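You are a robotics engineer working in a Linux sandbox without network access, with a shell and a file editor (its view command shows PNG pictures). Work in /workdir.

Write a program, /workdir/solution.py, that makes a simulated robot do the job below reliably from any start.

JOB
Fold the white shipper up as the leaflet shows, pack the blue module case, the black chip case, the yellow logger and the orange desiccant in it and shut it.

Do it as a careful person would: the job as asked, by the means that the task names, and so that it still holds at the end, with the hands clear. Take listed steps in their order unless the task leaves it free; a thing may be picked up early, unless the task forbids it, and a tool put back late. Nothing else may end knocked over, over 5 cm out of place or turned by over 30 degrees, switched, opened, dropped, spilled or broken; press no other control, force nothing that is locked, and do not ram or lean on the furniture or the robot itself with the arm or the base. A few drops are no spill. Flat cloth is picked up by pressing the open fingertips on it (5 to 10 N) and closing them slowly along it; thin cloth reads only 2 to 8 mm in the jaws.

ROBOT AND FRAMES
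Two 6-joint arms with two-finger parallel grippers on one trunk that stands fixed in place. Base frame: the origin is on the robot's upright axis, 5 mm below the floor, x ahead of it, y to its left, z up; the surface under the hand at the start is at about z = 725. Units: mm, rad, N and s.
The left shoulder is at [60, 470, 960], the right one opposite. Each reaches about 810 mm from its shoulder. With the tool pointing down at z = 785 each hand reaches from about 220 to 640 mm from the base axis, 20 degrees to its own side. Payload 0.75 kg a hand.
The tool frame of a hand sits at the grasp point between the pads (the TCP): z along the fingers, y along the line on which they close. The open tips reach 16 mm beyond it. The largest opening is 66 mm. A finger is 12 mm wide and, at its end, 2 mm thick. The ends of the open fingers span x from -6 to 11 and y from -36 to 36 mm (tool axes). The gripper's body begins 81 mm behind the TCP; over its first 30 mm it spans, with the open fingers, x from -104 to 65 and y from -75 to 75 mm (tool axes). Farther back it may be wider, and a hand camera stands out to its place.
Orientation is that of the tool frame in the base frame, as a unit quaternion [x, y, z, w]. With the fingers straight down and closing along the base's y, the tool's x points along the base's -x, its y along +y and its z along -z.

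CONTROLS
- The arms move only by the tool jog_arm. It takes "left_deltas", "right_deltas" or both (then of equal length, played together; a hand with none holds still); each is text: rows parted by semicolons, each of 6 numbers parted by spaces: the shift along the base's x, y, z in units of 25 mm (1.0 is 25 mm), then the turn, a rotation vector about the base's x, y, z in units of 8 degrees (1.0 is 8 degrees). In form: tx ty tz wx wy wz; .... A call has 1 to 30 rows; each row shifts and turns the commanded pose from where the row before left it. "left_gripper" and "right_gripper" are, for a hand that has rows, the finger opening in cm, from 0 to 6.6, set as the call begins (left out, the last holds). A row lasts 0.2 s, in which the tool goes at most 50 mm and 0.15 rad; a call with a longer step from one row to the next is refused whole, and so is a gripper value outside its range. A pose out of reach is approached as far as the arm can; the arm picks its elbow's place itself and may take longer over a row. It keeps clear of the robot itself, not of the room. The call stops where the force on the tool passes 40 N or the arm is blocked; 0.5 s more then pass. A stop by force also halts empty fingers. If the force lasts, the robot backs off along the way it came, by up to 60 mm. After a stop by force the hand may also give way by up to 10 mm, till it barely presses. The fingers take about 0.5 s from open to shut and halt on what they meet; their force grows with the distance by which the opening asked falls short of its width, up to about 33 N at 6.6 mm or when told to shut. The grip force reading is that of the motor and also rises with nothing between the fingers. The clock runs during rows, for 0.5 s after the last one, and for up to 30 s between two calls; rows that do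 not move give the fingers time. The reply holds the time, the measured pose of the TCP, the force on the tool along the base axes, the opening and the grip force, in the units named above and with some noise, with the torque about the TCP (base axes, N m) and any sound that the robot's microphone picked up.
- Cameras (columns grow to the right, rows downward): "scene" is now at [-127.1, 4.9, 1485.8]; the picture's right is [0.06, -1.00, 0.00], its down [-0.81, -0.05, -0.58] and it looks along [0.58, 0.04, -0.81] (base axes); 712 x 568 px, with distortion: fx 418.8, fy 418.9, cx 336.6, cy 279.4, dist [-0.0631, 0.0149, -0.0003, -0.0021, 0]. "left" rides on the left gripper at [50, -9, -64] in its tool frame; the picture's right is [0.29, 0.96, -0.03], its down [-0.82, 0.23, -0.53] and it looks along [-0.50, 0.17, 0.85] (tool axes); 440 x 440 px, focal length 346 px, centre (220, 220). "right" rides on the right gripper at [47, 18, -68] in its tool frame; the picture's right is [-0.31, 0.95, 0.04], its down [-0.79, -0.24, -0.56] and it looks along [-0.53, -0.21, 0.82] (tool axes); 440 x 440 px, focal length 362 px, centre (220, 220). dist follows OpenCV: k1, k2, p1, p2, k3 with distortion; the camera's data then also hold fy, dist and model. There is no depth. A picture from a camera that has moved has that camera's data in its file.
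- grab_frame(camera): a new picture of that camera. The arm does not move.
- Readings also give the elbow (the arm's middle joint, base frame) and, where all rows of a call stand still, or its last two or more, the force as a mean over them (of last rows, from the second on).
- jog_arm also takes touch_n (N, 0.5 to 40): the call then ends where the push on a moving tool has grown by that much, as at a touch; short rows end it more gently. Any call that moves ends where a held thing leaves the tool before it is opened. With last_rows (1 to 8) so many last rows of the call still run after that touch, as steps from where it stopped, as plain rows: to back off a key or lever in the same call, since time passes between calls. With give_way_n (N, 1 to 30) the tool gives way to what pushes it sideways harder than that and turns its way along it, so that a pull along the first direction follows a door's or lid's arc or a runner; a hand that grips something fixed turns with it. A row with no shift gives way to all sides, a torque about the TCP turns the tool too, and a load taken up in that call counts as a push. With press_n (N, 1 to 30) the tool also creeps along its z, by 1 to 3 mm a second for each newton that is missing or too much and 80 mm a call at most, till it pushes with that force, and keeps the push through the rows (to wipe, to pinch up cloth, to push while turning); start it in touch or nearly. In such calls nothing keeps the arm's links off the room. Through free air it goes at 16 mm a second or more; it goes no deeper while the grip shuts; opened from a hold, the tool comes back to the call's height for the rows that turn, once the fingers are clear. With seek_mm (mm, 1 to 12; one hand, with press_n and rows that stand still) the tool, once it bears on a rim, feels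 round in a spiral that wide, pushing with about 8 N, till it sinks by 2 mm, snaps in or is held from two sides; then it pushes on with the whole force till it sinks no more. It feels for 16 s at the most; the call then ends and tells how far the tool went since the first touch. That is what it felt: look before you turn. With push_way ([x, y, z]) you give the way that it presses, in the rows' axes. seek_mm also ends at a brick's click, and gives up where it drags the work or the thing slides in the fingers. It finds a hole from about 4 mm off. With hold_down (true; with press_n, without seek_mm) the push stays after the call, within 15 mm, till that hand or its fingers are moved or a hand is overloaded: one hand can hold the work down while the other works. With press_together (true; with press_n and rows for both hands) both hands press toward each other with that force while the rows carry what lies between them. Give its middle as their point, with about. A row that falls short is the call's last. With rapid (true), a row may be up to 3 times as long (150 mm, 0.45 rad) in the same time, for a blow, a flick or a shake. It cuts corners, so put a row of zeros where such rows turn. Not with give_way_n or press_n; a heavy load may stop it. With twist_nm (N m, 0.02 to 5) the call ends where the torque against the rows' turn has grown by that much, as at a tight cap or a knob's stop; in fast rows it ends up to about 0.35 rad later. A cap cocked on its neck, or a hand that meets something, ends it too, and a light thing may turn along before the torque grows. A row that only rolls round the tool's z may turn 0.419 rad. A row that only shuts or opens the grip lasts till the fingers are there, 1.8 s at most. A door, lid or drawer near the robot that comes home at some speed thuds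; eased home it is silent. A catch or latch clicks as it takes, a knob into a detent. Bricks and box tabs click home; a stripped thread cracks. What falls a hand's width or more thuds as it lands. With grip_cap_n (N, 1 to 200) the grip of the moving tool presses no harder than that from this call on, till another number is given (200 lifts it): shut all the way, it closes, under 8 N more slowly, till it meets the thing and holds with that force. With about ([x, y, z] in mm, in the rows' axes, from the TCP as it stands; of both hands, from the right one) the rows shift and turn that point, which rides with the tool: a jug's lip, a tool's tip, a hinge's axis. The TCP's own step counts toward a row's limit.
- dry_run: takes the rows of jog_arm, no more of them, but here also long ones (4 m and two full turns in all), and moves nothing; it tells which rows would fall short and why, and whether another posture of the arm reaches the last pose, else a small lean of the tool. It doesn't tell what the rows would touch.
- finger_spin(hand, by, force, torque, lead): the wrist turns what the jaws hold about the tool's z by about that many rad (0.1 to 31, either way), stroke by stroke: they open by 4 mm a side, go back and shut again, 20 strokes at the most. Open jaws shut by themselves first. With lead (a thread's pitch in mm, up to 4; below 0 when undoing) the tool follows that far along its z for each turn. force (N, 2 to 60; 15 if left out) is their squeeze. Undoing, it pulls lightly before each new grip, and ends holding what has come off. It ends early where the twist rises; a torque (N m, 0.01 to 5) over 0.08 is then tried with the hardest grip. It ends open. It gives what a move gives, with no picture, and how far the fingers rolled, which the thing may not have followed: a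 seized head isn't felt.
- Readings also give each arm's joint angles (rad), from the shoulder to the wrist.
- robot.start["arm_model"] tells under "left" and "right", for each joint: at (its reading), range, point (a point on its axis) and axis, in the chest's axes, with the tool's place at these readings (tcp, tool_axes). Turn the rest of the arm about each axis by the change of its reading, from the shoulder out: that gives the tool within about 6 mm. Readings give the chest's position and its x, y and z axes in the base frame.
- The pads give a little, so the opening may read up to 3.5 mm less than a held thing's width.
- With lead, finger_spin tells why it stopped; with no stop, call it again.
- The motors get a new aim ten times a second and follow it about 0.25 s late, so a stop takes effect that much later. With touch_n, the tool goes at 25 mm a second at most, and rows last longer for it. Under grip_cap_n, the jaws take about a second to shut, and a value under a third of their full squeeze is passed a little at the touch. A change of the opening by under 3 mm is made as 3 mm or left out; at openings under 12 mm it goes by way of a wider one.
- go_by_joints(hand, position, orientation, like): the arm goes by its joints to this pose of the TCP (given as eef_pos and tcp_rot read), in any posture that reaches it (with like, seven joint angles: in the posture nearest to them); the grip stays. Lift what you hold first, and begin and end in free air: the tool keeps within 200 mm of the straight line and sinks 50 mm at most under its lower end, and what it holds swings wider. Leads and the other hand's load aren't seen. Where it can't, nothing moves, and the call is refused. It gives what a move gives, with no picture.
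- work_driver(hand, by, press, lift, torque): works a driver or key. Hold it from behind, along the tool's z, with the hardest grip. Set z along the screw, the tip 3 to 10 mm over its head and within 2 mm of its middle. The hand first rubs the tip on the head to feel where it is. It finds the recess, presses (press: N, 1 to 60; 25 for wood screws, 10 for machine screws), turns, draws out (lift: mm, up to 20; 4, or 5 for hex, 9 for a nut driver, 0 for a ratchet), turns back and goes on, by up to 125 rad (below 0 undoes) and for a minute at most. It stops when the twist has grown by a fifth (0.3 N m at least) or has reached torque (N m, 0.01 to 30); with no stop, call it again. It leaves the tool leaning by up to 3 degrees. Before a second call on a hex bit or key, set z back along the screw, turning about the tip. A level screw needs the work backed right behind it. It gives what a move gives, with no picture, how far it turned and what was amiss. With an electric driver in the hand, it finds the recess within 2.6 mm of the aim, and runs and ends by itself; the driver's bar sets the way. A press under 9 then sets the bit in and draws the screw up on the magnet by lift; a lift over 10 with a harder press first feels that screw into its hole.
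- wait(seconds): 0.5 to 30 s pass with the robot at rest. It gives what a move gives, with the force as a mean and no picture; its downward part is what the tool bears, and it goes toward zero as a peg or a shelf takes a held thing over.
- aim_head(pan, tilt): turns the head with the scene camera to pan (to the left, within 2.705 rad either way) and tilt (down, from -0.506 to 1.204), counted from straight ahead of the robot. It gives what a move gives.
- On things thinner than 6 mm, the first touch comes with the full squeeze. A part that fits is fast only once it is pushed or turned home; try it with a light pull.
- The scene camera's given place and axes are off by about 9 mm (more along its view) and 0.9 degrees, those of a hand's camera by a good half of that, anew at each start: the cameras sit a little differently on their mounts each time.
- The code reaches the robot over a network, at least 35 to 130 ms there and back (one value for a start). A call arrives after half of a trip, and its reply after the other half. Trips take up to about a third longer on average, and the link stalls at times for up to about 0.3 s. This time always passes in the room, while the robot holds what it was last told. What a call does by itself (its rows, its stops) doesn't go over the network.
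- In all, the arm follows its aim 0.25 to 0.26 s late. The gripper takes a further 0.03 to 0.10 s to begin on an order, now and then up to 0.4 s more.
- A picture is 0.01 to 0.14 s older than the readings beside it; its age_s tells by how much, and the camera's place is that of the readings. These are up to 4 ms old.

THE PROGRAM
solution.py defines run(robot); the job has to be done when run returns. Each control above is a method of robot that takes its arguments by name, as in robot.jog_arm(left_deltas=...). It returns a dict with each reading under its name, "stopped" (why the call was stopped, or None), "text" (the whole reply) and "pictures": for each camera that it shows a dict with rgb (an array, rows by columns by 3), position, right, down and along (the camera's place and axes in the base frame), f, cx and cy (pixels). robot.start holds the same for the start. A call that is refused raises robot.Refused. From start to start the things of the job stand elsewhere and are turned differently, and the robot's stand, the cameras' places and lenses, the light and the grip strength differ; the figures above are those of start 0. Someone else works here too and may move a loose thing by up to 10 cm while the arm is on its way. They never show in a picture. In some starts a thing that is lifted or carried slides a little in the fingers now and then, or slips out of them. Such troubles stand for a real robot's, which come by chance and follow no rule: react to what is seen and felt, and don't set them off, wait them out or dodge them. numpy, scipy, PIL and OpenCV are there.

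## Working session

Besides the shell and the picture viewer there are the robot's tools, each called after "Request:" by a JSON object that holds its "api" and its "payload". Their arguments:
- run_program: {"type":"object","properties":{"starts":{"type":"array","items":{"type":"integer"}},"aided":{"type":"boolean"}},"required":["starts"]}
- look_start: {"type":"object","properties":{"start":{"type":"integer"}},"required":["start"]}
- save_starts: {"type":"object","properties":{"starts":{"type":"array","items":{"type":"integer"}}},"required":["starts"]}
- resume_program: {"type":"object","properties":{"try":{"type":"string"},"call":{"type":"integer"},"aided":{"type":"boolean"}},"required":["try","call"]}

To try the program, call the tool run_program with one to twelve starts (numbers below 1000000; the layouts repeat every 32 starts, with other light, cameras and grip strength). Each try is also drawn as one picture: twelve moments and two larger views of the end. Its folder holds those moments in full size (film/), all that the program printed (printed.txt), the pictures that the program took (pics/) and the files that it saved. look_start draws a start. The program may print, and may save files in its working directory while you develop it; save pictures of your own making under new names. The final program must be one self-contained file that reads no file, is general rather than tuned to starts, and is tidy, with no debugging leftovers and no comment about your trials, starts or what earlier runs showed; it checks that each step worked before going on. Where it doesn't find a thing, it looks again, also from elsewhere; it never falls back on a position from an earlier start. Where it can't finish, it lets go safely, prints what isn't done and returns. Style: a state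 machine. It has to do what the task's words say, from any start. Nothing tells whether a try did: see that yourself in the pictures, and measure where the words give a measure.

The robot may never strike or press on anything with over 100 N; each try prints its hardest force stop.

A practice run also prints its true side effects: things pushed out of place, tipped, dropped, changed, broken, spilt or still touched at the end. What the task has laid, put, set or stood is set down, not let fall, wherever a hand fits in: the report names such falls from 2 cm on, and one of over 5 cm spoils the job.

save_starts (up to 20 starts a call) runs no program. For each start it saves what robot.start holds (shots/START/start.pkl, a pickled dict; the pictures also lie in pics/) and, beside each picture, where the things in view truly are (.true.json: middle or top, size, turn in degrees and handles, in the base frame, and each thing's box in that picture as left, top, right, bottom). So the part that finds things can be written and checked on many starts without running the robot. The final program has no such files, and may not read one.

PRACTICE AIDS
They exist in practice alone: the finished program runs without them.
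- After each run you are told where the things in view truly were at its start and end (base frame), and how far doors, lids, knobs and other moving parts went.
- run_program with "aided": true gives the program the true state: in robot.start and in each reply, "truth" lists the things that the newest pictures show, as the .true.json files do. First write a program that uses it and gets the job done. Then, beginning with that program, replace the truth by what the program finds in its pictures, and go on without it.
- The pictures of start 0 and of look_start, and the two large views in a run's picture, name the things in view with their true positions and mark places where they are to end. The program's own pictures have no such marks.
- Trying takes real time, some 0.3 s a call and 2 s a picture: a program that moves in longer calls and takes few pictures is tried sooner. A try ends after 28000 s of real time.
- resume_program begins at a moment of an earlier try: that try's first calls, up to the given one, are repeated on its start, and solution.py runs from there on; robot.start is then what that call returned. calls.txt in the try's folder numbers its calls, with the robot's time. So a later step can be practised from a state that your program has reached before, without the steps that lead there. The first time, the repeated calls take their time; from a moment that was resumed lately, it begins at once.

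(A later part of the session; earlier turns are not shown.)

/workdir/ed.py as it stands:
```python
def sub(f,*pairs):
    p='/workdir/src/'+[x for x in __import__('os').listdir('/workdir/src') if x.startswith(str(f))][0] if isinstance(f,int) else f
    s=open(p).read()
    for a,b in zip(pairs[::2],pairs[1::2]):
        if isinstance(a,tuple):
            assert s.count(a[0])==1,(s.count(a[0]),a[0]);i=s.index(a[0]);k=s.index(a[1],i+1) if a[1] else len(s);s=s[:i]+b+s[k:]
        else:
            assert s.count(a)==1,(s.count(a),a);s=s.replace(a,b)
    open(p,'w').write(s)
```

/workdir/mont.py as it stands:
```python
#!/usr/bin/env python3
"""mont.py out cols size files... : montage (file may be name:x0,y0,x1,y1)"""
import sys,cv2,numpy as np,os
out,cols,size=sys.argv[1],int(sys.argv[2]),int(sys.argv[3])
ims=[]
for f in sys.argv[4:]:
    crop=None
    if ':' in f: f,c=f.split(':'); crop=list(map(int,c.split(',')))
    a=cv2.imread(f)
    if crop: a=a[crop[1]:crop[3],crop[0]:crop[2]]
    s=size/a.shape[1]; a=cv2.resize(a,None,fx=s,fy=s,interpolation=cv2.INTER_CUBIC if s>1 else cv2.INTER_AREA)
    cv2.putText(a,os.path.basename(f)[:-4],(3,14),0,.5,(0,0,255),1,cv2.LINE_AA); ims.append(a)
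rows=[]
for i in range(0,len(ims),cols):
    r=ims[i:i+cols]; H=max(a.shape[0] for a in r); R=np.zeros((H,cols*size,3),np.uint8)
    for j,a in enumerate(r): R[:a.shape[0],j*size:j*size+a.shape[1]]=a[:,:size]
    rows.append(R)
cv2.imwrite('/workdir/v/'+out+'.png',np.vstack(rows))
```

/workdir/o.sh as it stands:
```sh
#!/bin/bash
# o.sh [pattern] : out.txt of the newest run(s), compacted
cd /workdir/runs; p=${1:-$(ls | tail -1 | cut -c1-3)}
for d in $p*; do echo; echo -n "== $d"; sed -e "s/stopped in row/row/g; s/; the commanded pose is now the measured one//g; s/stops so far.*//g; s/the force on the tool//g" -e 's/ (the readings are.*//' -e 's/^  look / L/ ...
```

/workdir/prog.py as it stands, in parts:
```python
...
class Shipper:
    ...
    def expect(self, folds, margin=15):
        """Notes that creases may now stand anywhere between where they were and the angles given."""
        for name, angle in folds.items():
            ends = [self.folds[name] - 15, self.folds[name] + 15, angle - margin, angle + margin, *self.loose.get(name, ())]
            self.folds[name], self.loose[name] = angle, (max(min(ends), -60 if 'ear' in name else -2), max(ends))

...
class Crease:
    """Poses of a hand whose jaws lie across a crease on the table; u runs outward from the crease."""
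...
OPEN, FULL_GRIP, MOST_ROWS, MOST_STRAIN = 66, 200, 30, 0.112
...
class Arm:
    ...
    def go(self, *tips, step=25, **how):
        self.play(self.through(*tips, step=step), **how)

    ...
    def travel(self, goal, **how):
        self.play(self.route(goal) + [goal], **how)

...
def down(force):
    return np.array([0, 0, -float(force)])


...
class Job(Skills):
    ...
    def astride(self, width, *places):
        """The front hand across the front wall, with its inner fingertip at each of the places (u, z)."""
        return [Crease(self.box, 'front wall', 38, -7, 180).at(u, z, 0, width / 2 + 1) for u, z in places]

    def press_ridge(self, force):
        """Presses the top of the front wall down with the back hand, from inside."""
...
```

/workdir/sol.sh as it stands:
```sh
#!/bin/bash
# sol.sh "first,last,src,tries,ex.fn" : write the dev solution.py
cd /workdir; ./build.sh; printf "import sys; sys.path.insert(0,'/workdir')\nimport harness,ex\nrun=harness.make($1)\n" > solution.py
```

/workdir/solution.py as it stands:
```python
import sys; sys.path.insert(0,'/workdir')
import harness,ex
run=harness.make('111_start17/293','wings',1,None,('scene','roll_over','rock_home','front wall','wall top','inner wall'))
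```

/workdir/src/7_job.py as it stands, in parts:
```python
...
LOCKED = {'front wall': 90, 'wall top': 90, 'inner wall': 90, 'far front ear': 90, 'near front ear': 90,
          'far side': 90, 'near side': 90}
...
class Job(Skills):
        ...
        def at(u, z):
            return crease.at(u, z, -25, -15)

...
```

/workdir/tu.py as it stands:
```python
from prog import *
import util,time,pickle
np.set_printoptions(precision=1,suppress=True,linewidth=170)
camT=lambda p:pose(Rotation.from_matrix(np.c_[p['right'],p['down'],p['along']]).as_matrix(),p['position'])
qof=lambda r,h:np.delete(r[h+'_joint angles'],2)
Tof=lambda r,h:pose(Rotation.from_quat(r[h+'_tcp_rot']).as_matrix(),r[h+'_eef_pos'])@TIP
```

```bash
cd /workdir && R=runs/113_start17; ./mont.py a 3 400 $R/p301k.png $R/p303k.png $R/p305k.png $R/p311k.png $R/p316k.png $R/p325k.png; sed -n 1,40p src/2_model.py | cut -c1-170
```

```text
# ---------------------------------------------------------------- the shipper
# Its frame lies on the table under the middle of the bottom, with y toward the lid and x away
# from the robot. Where the lid lies to the right the frame is a mirror image and the hands swap.

TABLE, CARD = 722.0, 3.0
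Panel = namedtuple('Panel', 'parent hinge out outline')


def make_panels():
    """Each panel's parent, a point of its crease, the azimuth in which it lies and its outline."""
    def whole(half):
        return np.array(half + [(-x, y) for x, y in half[::-1]], float)

    panels = {
        'bottom': Panel(None, (0, 0), 0, whole([(101.5, -86.6), (101.5, 86.5)])),
        'front wall': Panel('bottom', (0, -86.6), -90, whole([(103, -135.6), (103, -86.6)])),
        'wall top': Panel('front wall', (0, -135.6), -90, whole([(99, -142.5), (99, -135.6)])),
        'inner wall': Panel('wall top', (0, -142.5), -90, whole([(96, -190.2), (99, -142.5)])),
        'back wall': Panel('bottom', (0, 86.5), 90, whole([(101, 86.5), (101, 135.7)])),
        'lid': Panel('back wall', (0, 135.7), 90, whole([(97, 135.7), (97, 298.5)])),
        'flap': Panel('lid', (0, 298.5), 90, whole([(92.2, 298.5), (80.7, 338.9)]))}
    for end, s in (('far', 1), ('near', -1)):
        side = end + ' side'
        for name, parent, hinge, out, outline in (
                ('side', 'bottom', (101.5, 0), 90 - 90 * s,
                 [(101.5, -83.2), (150.4, -83.2), (150.4, 83.2), (101.5, 83.2)]),
                ('front ear', side, (0, -83.2), -90,
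                 [(104.7, -83.2), (104.7, -143.7), (138.7, -143.7), (148.5, -124), (148.5, -83.2)]),
                ('back ear', side, (0, 83.2), 90,
                 [(148.5, 83.2), (148.5, 119), (138.5, 138.7), (104.7, 138.7), (104.7, 83.2)]),
                ('wing', 'lid', (97, 0), 90 - 90 * s,
                 [(97, 138), (108.1, 143.9), (120.3, 155.2), (130.3, 170.5), (138, 186.4),
                  (138.2, 275.4), (97, 291.8)]),
                ('tab', 'inner wall', (0, -190.2), -90,
                 [(40, -193.2), (72, -193.2), (73, -190.2), (39, -190.2)])):
            panels[f'{end} {name}'] = Panel(parent, (s * hinge[0], hinge[1]), out,
                                            (np.array(outline) * [s, 1])[::s])
    return panels
```

View /workdir/v/a.png

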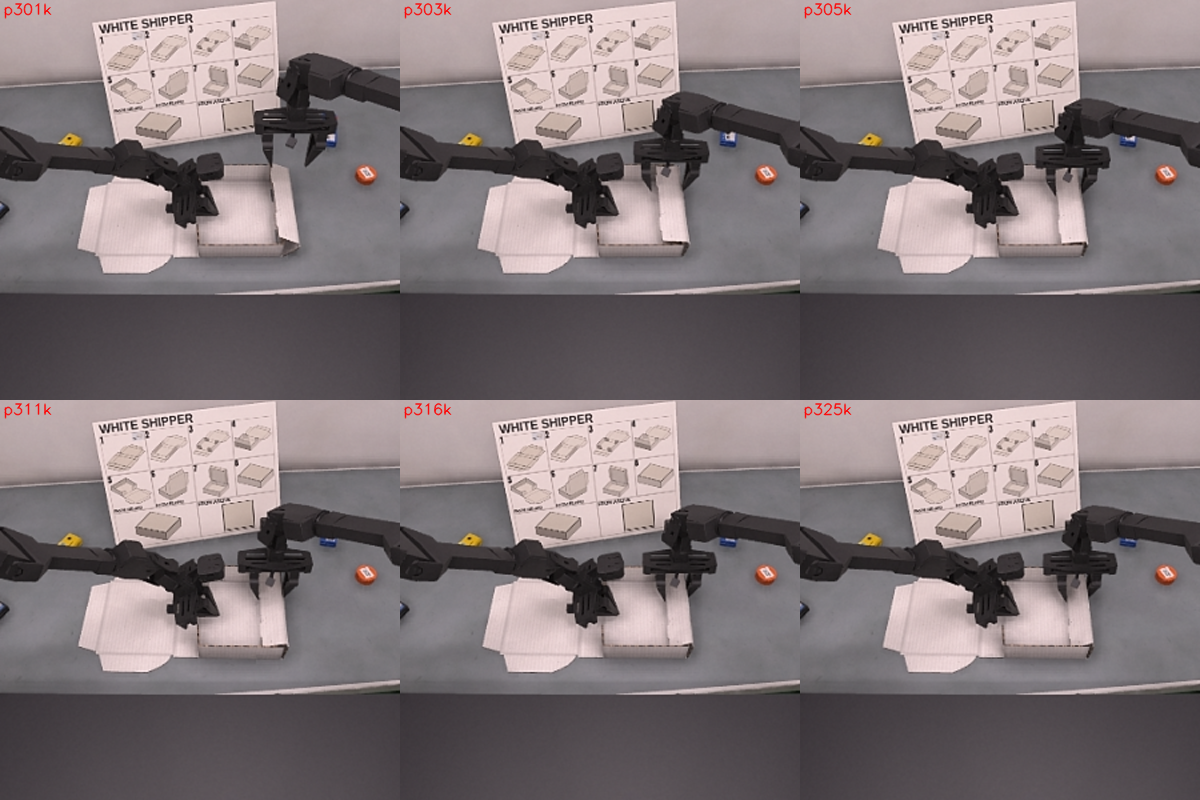

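```bash
cd /workdir && export OMP_NUM_THREADS=1 OPENBLAS_NUM_THREADS=1 && python3 - <<'E'
from ed import sub
sub(7,"""            front.go(*self.astride(OPEN, (-21, 41), (-62, 41)), step=7)
            front.go(*self.astride(50, (-46, 31)), step=3, grip=50, push=down(5), cap=14)
""","""            front.go(*self.astride(OPEN, (-21, 41), (-69, 41)), step=7)
            front.go(*self.astride(50, (-52, 31)), step=3, grip=50, push=down(5), cap=14)
            self.press_ridge(14)
""")
E
./sol.sh "'111_start17/293','wings',1,None,('scene','roll_over','rock_home','front wall','wall top','inner wall')"; python3 mock.py 1 3 17| cut -c1-150
```

```text
1 419,-57
3 419,-57 yel ora
17 419,-57 bla
```

Request:
{"api": "resume_program", "payload": {"try": "111_start17", "call": 293, "aided": true}}

```text
start 17: the program ran to its end; ended at 772 s after 44 calls; force stops 0; side effects: shipper is still touched; shipper front is still touched; shipper inner is still touched; shipper roll is still touched; shipper left side is still touched; picture: runs/114_start17/film.png
truly, at the start (base frame, mm): white shipper middle [423.0, -8.0, 712.0], turned -3.0 degrees; blue module case middle [681.0, -298.0, 720.0], turned -11.0 degrees; white shipper inside top [424.0, -6.0, 714.0], turned -3.0 degrees; black chip case middle [409.0, 381.0, 720.0], turned 117.0 degrees; yellow logger middle [619.0, 363.0, 721.0], turned -29.0 degrees; orange desiccant middle [530.0, -361.0, 721.0], turned 20.0 degrees; white shipper lid middle [435.0, 209.0, 712.0], turned to 0.0 degrees (shut 90.0, open 0.0); white shipper left lid wing middle [320.0, 219.0, 712.0], turned to 0.0 degrees (shut 90.0, open 0.0); white shipper back wall middle [429.0, 104.0, 712.0], turned to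 -0.0 degrees (shut 90.0, open 0.0); white shipper left back ear middle [304.0, 110.0, 712.0], turned to 0.0 degrees (shut 90.0, open 0.0); white shipper lid flap middle [441.0, 311.0, 712.0], turned to 0.0 degrees (shut 90.0, open 0.0); white shipper left front ear middle [292.0, -113.0, 712.0], turned to -0.0 degrees (shut 90.0, open 0.0); white shipper right lid wing middle [551.0, 206.0, 712.0], turned to 0.0 degrees (shut 90.0, open 0.0); white shipper front wall middle [417.0, -119.0, 712.0], turned to -0.0 degrees (shut 90.0, open 0.0); white shipper wall top middle [416.0, -146.0, 712.0], turned to -0.0 degrees (shut 90.0, open 0.0); white shipper inner wall middle [414.0, -174.0, 712.0], turned to -0.0 degrees (shut 90.0, open 0.0)
truly, at the end (base frame, mm): white shipper middle [414.0, -61.0, 724.0], turned 0.0 degrees; blue module case middle [681.0, -298.0, 720.0], turned -11.0 degrees; black chip case middle [423.0, 489.0, 720.0], turned 150.0 degrees; yellow logger middle [619.0, 363.0, 721.0], turned -29.0 degrees; orange desiccant middle [530.0, -361.0, 721.0], turned 20.0 degrees; white shipper left front ear middle [341.0, -147.0, 739.0], turned to 89.5 degrees (shut 90.0, open 0.0); white shipper inner wall middle [413.0, -137.0, 751.0], turned to 120.8 degrees (shut 90.0, open 0.0); white shipper front wall middle [414.0, -150.0, 741.0], turned to 89.1 degrees (shut 90.0, open 0.0); white shipper wall top middle [412.0, -151.0, 769.0], turned to 33.5 degrees (shut 90.0, open 0.0); white shipper right side middle [515.0, -63.0, 753.0], turned to 88.4 degrees (shut 90.0, open 0.0); white shipper left side middle [310.0, -64.0, 744.0], turned to 88.3 degrees (shut 90.0, open 0.0); white shipper right back ear middle [486.0, 22.0, 760.0], turned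 to 87.0 degrees (shut 90.0, open 0.0); white shipper left back ear middle [337.0, 21.0, 754.0], turned to 85.4 degrees (shut 90.0, open 0.0); white shipper back wall middle [413.0, 50.0, 733.0], turned to -1.6 degrees (shut 90.0, open 0.0); white shipper lid middle [412.0, 156.0, 737.0], turned to -1.6 degrees (shut 90.0, open 0.0); white shipper right lid wing middle [528.0, 160.0, 742.0], turned to 0.0 degrees (shut 90.0, open 0.0)
truly, parts that move: white shipper lid turns from 90 (shut) to 0 (open) degrees: 0 at the start, -1.6 to 0 on the way, -1.6 at the end; white shipper left lid wing turns from 90 (shut) to 0 (open) degrees: 0 at the start, 0 to 0 on the way, 0 at the end; white shipper back wall turns from 90 (shut) to 0 (open) degrees: -0 at the start, -1.7 to -0 on the way, -1.6 at the end; white shipper left back ear turns from 90 (shut) to 0 (open) degrees: 0 at the start, 0 to 85.4 on the way, 85.4 at the end; white shipper lid flap turns from 90 (shut) to 0 (open) degrees: 0 at the start, 0 to 0 on the way, -0 at the end; white shipper left front ear turns from 90 (shut) to 0 (open) degrees: -0 at the start, -0 to 89.5 on the way, 89.5 at the end; white shipper right lid wing turns from 90 (shut) to 0 (open) degrees: 0 at the start, 0 to 0 on the way, 0 at the end; white shipper front wall turns from 90 (shut) to 0 (open) degrees: -0 at the start, -0 to 89.1 on the way, 89.1 at the end
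```

```bash
cd /workdir && ./o.sh | cut -c1-900
```

```text
== 114_start17
293 lock: |  pk 301 52 56 45 |  pk 303 89 53 45 |  pk 305 85 50 55 |  pk 315 82 56 56 |  pk 317 83 51 68 |  pk 319 84 50 72 |  pk 322 84 52 75 |  pk 324 84 46 84 |  pk 327 86 33 102 |  pk 330 89 34 120 |  pk 333 89 34 121 |  SETBACK 334 the inner wall does not go down [lock, 1655, roll_over, 1633]
```

```bash
cd /workdir && export OMP_NUM_THREADS=1 OPENBLAS_NUM_THREADS=1 && python3 - <<'E'
from ed import sub
sub(7,("        rolled = box.folds['wall top']","        for width, u, z in ((38"),
"""        rolled = box.folds['wall top'] + box.folds['inner wall'] > 75
        width = 42 if rolled else 56
        if rolled:
            way = [Crease(box, 'front wall', 38, -7, 180).at(u, z, -26, -width / 2)
                   for u, z in ((48, 110), (48, 38), (0, 45))] + self.astride(width, (-42, 47))
        else:
            way = self.astride(width, (45, 125), (50, 72), (30, 72), (10, 80), (-12, 78), (-32, 66), (-37, 56))
        front.travel(way[0], grip=width)
        box.expect(LOCKED)
        front.go(way[1])
        front.go(*way[2:], step=5)
        self.press_ridge(14)
        front.go(*self.astride(width, (-37, 45), (-33, 36)), step=3, push=down(5))
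""")
E
grep -n "def roll_over" -A32 src/7_job.py | tail -16; cat ed.py | head -20
./sol.sh "'111_start17/293','wings',1,None,('scene','roll_over','rock_home','front wall','wall top','inner wall')"; python3 mock.py 1 3 17 27| cut -c1-150
```

```text
237-        front.go(*self.astride(width, (-37, 45), (-33, 36)), step=3, push=down(5))
238-        for width, u, z in ((38, -28, 28), (26, -20, 22), (16, -13, 19)):
239-            front.go(*self.astride(width, (u, z)), step=6, grip=width, cap=14)
240-        self.rig.wait(DWELL)
241-        self.back.stay(push=down(2))
242-        for z in (21, 16, 13, 18):
243-            front.go(*self.astride(10, (-8, z)), grip=0, push=down(0), cap=FULL_GRIP)
244-            if front.width < 11.5:
245-                return
246-            self.rig.wait(DWELL / 2)
247-        raise Setback('the inner wall does not go down')
248-
249-    def rock_home(self):
250-        """Rocks the jaws on the rolled wall, which works the inner wall down until its tabs click."""
251-        front, crease = self.front, Crease(self.box, 'front wall', 38, -7, 180)
252-        self.press_ridge(24)
def sub(f,*pairs):
    p='/workdir/src/'+[x for x in __import__('os').listdir('/workdir/src') if x.startswith(str(f))][0] if isinstance(f,int) else f
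    s=open(p).read()
    for a,b in zip(pairs[::2],pairs[1::2]):
        if isinstance(a,tuple):
            assert s.count(a[0])==1,(s.count(a[0]),a[0]);i=s.index(a[0]);k=s.index(a[1],i+1) if a[1] else len(s);s=s[:i]+b+s[k:]
        else:
            assert s.count(a)==1,(s.count(a),a);s=s.replace(a,b)
    open(p,'w').write(s)
1 419,-57
3 419,-57 yel ora
17 419,-57 bla
27 419,57 blu bla yel ora
```

Request:
{"api": "resume_program", "payload": {"try": "111_start17", "call": 293, "aided": true}}

```text
start 17: the program ran to its end; ended at 792 s after 59 calls; force stops 0; side effects: none; picture: runs/115_start17/film.png
truly, at the start (base frame, mm): white shipper middle [423.0, -8.0, 712.0], turned -3.0 degrees; blue module case middle [681.0, -298.0, 720.0], turned -11.0 degrees; white shipper inside top [424.0, -6.0, 714.0], turned -3.0 degrees; black chip case middle [409.0, 381.0, 720.0], turned 117.0 degrees; yellow logger middle [619.0, 363.0, 721.0], turned -29.0 degrees; orange desiccant middle [530.0, -361.0, 721.0], turned 20.0 degrees; white shipper lid middle [435.0, 209.0, 712.0], turned to 0.0 degrees (shut 90.0, open 0.0); white shipper left lid wing middle [320.0, 219.0, 712.0], turned to 0.0 degrees (shut 90.0, open 0.0); white shipper back wall middle [429.0, 104.0, 712.0], turned to -0.0 degrees (shut 90.0, open 0.0); white shipper left back ear middle [304.0, 110.0, 712.0], turned to 0.0 degrees (shut 90.0, open 0.0); white shipper lid flap middle [441.0, 311.0, 712.0], turned to 0.0 degrees (shut 90.0, open 0.0); white shipper left front ear middle [292.0, -113.0, 712.0], turned to -0.0 degrees (shut 90.0, open 0.0); white shipper right lid wing middle [551.0, 206.0, 712.0], turned to 0.0 degrees (shut 90.0, open 0.0); white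 shipper front wall middle [417.0, -119.0, 712.0], turned to -0.0 degrees (shut 90.0, open 0.0); white shipper wall top middle [416.0, -146.0, 712.0], turned to -0.0 degrees (shut 90.0, open 0.0); white shipper inner wall middle [414.0, -174.0, 712.0], turned to -0.0 degrees (shut 90.0, open 0.0)
truly, at the end (base frame, mm): white shipper middle [416.0, -55.0, 712.0], turned 3.0 degrees; blue module case middle [681.0, -298.0, 720.0], turned -11.0 degrees; white shipper inside top [416.0, -54.0, 714.0], turned 3.0 degrees; black chip case middle [423.0, 489.0, 720.0], turned 150.0 degrees; yellow logger middle [619.0, 363.0, 721.0], turned -29.0 degrees; orange desiccant middle [530.0, -361.0, 721.0], turned 20.0 degrees; white shipper lid flap middle [401.0, 263.0, 712.0], turned to 0.0 degrees (shut 90.0, open 0.0); white shipper wall top middle [420.0, -139.0, 762.0], turned to 84.6 degrees (shut 90.0, open 0.0); white shipper lid middle [406.0, 162.0, 712.0], turned to 0.0 degrees (shut 90.0, open 0.0); white shipper left lid wing middle [290.0, 159.0, 713.0], turned to 0.0 degrees (shut 90.0, open 0.0); white shipper front wall middle [420.0, -142.0, 737.0], turned to 89.4 degrees (shut 90.0, open 0.0); white shipper inner wall middle [420.0, -135.0, 738.0], turned to 94.5 degrees (shut 90.0, open 0.0); white shipper right lid wing middle [522.0, 170.0, 713.0], turned to 0.0 degrees (shut 90.0, open 0.0); white shipper left side middle [314.0, -60.0, 737.0], turned to 89.0 degrees (shut 90.0, open 0.0); white shipper back wall middle [411.0, 56.0, 712.0], turned to -0.0 degrees (shut 90.0, open 0.0); white shipper left back ear middle [338.0, 27.0, 737.0], turned to 85.3 degrees (shut 90.0, open 0.0)
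truly, parts that move: white shipper lid turns from 90 (shut) to 0 (open) degrees: 0 at the start, -0.6 to 0.1 on the way, 0 at the end; white shipper left lid wing turns from 90 (shut) to 0 (open) degrees: 0 at the start, 0 to 0 on the way, 0 at the end; white shipper back wall turns from 90 (shut) to 0 (open) degrees: -0 at the start, -1.2 to 0.1 on the way, -0 at the end; white shipper left back ear turns from 90 (shut) to 0 (open) degrees: 0 at the start, 0 to 85.4 on the way, 85.3 at the end; white shipper lid flap turns from 90 (shut) to 0 (open) degrees: 0 at the start, 0 to 0 on the way, 0 at the end; white shipper left front ear turns from 90 (shut) to 0 (open) degrees: -0 at the start, -0 to -0 on the way, -0 at the end; white shipper right lid wing turns from 90 (shut) to 0 (open) degrees: 0 at the start, 0 to 0 on the way, 0 at the end; white shipper front wall turns from 90 (shut) to 0 (open) degrees: -0 at the start, -0 to 90.5 on the way, 89.4 at the end
```

```bash
cd /workdir && ./o.sh | cut -c1-900
```

```text
== 115_start17
293 lock: |  pk 301 52 56 45 |  pk 303 52 56 45 |  pk 305 88 54 48 |  pk 315 85 58 66 |  pk 317 87 72 75 |  pk 319 88 86 73 |  pk 321 89 86 78 |  pk 324 89 85 79 |  pk 326 89 76 94 |  pk 329 89 73 100 |  pk 332 90 71 110 |  !! 337 [heard: click, click] |  pk 338 90 84 96 |  pk 340 90 84 96 |  pk 342 90 85 94 |  pk 344 90 85 94 |  pk 348 90 85 94 |  pk 352 89 85 94
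352 wings:
```

```bash
cd /workdir; grep -n "def expect" -B1 -A16 src/2_model.py; grep -n "RANGES\|LIMITS" src/*.py | head -5; cat harness.py | cut -c1-220
```

```text
150-
151:    def expect(self, folds, margin=15):
152-        """Notes that creases may now stand anywhere between where they were and the angles given."""
153-        for name, angle in folds.items():
154-            ends = [self.folds[name] - 15, self.folds[name] + 15, angle - margin, angle + margin, *self.loose.get(name, ())]
155-            self.folds[name], self.loose[name] = angle, (max(min(ends), -60 if 'ear' in name else -2), max(ends))
156-
157-    def at(self, place, lean, toward, heading, aside=0):
158-        """A hand's pose in the base frame, set off along its jaws from the place given."""
159-        return self.put(tool(place, lean, toward, heading) @ shift(y=aside))
160-
161-    def put(self, local):
162-        return self.frame @ local @ np.diag([1, self.sense, 1, 1])
163-
164-    def way(self, *vector):
165-        return self.frame[:3, :3] @ vector
166-
167-    def square_at(self, x, y):
"""dev harness: logs estimates against the truth, pickles the state before each step"""
import sys,prog,pickle,traceback,time,os
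from prog import *
np.set_printoptions(precision=1,suppress=True,linewidth=170)
ORDER=['survey','clear','square','sides','ears','front_wall','lock','wings','back_wall','square','pack','shut']
ab=lambda n:''.join(w[0] for w in n.split())
class Spy:
    def __init__(s,robot,n):
        s.r=robot;s.start=robot.start;s.Refused=robot.Refused;s.n=n;s.tr={};s.now={};s.clock=0;s.log=[];s.job=None;s.out=open('out.txt','w');s.pics=0;s.peek=()
    def say(s,*a): print(*a,file=s.out,flush=True)
    def __getattr__(s,k):
        def f(**kw):
            try: r=getattr(s.r,k)(**kw)
            except s.Refused as e: s.say('  REFUSED',str(e)[:150]);raise
            s.n+=1;s.clock=r.get('clock',s.clock);s.last=r
            if k=='grab_frame':
                s.now={t['name'].replace('white shipper','').strip():t for t in r.get('truth') or []};s.tr.update(s.now);s.pics+=1
            else:
                x=[l for l in r['text'].split('\n') if not l.startswith(('left_','right_','chest','head','clock','stops so')) and 'joints allow' not in l]
                if x: s.say('  !!',s.n,str(x)[:170])
                for a in s.job.rig.arms.values():
                    if a.name+'_deltas' in kw: s.log.append(dict(n=s.n,h=a.name,asked=backward(a.name,a.command@TIP),target=a.target,q=np.delete(r[a.name+'_joint angles'],2),drift=a.drift,push=a.push,F=r[a.name+'_ft_forc
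            if k=='jog_arm' and s.peek and any(f.name in s.peek for f in traceback.extract_stack()[-6:]):
                h=s.peek[0];h={'F':s.job.front.name,'K':s.job.back.name}.get(h,h);g=s.grab_frame(camera=h);a=g['pictures'][h]['rgb']
                cv2.imwrite(f'p{s.n:03d}k.png',a[::-1,::-1,::-1] if h!='scene' else a[130:430,200:500,::-1]);s.say('  pk',s.n,*['%.0f'%s.now[tname(n,s.job.box.sense)]['now'] if tname(n,s.job.box.sense) in s.now else '-' 
            return r
        return f
def tname(n,sense):
    n=n.replace('far','right' if sense>0 else 'left').replace('near','left' if sense>0 else 'right').replace('wing','lid wing')
    return 'lid flap' if n=='flap' else n
def watch(spy):
    look,fi=Skills.look,prog.find_item
    def look2(j):
        loose=[n for n in NAMES if n in j.box.loose];before=pickle.loads(pickle.dumps(j.box));sc=j.rig.scene;V=[];j.rig.scene=lambda:V.append(sc()) or V[-1];share=0
        try: return look(j)
        finally:
            del j.rig.scene;b=j.box;v=V[-1];share=np.divide(*v.support(inv(v.camera)@b.frame,b.folds));t=spy.now.get('');T={n:spy.now[tname(n,b.sense)]['now'] for n in NAMES if tname(n,b.sense) in spy.now}
            if t and not hasattr(j,'bias'): j.bias=b.frame[:2,3]-t['centre'][:2]
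            u=v.pixels(apply(inv(v.camera)@b.frame,[0,50,30])).astype(int);cv2.imwrite(f'p{spy.n:03d}.png',v.rgb[max(0,u[1]-110):u[1]+100,max(0,u[0]-150):u[0]+150,::-1])
            pickle.dump((v,before,T,t,getattr(j,'bias',0)),open(f'look{spy.n:03d}.pkl','wb'))
            e=b.frame[:2,3]-t['centre'][:2]-j.bias if t else np.zeros(2);show=[n for n in NAMES if n in loose or abs(T.get(n,b.folds[n])-b.folds[n])>8]
            if loose or norm(e)>4 or share<.78: spy.say('  look',spy.n,*['%.2f'%share]*int(share<.85),*([e] if norm(e)>4 else []),*[f"{ab(n)}={b.folds[n]:.0f}"+(f"/{T[n]:.0f}" if n in T else '') for n in show])
    def fi2(v,name,floor,mid,span,scale):
        it=fi(v,name,floor,mid,span,scale);t=spy.now.get(name)
        if scale<1:
            cv2.imwrite(f'p{spy.n:03d}h.png',v.rgb[::-1,::-1,::-1]);pickle.dump((v,name,floor,mid,span,scale,t),open(f'item{spy.n:03d}.pkl','wb'))
        if it is None or scale<1 and t and (norm(it.place[:2]-t['centre'][:2])>6 or np.abs(it.size-t['size'][:2]).max()>6): spy.say('  item',spy.n,name[:5],*([None] if it is None else [it.place[:2].round()]+(['err',it.pl
        return it
    Skills.look,prog.find_item=look2,fi2
def make(src=None,last=None,tries=1,then=None,peek=()):
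    """src='run/state' to resume; last=state before which to stop"""
    def run(robot):
        j,n=pickle.load(open(f'/workdir/runs/{src}.pkl','rb')) if src else (None,0)
        spy=Spy(robot,n);watch(spy);spy.peek=peek
        if j is None: j=Job(spy)
        spy.job=j;j.rig.robot=spy;left=[tries]
        for a in j.rig.arms.values():
            q=a.q
            if a.name+'_joint angles' in robot.start: a.read(robot.start)
            if np.abs(q-a.q).max()>.02: spy.say('resync',a.name);a.target=a.q;a.sync()
        def told(text):
            tb=sys.exc_info()[2];left[0]-=1
            spy.say('  SETBACK',spy.n,text.partition(': ')[2][:100],[(f.name,f.lineno) for f in traceback.extract_tb(tb)][1:4])
            for c in ('scene','left','right'): cv2.imwrite(f'p{spy.n:03d}x{c[0]}.png',j.rig.picture(c)['rgb'][...,::-1])
        prog.print=told
        try:
            while left[0]>0:
                j.rig.robot=None;pickle.dump((j,spy.n),open(f'{spy.n}.pkl','wb'));j.rig.robot=spy;spy.say(spy.n,j.state)
                if j.state in (None,last): then and then(j,spy);break
                j.advance()
        except Exception: spy.say(traceback.format_exc()[-500:])
        pickle.dump(spy.log,open('log.pkl','wb'))
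    return run
```

```bash
cd /workdir && export OMP_NUM_THREADS=1 OPENBLAS_NUM_THREADS=1 && python3 - <<'E'
from ed import sub
sub(7,"""        rolled = box.folds['wall top'] + box.folds['inner wall'] > 75
        width = 42 if rolled else 56
        if rolled:
""","""        low = box.folds['wall top'] + box.folds['inner wall'] > 75 or box.folds['front wall'] < 35
        width = 42 if low else 56
        if low:
""","((48, 110), (48, 38), (0, 45))","((64, 110), (64, 36), (0, 45))",
"""        box.expect(LOCKED)
        front.go(way[1])""","""        box.expect({'front wall': 15})
        box.expect(LOCKED)
        front.go(way[1])""")
E
./sol.sh "None,None,4"; python3 mock.py | cut -c1-150 | grep -v "^[0-9]* 419,-*57\( [a-z]*\)*$"; nproc
```

```text
1
```

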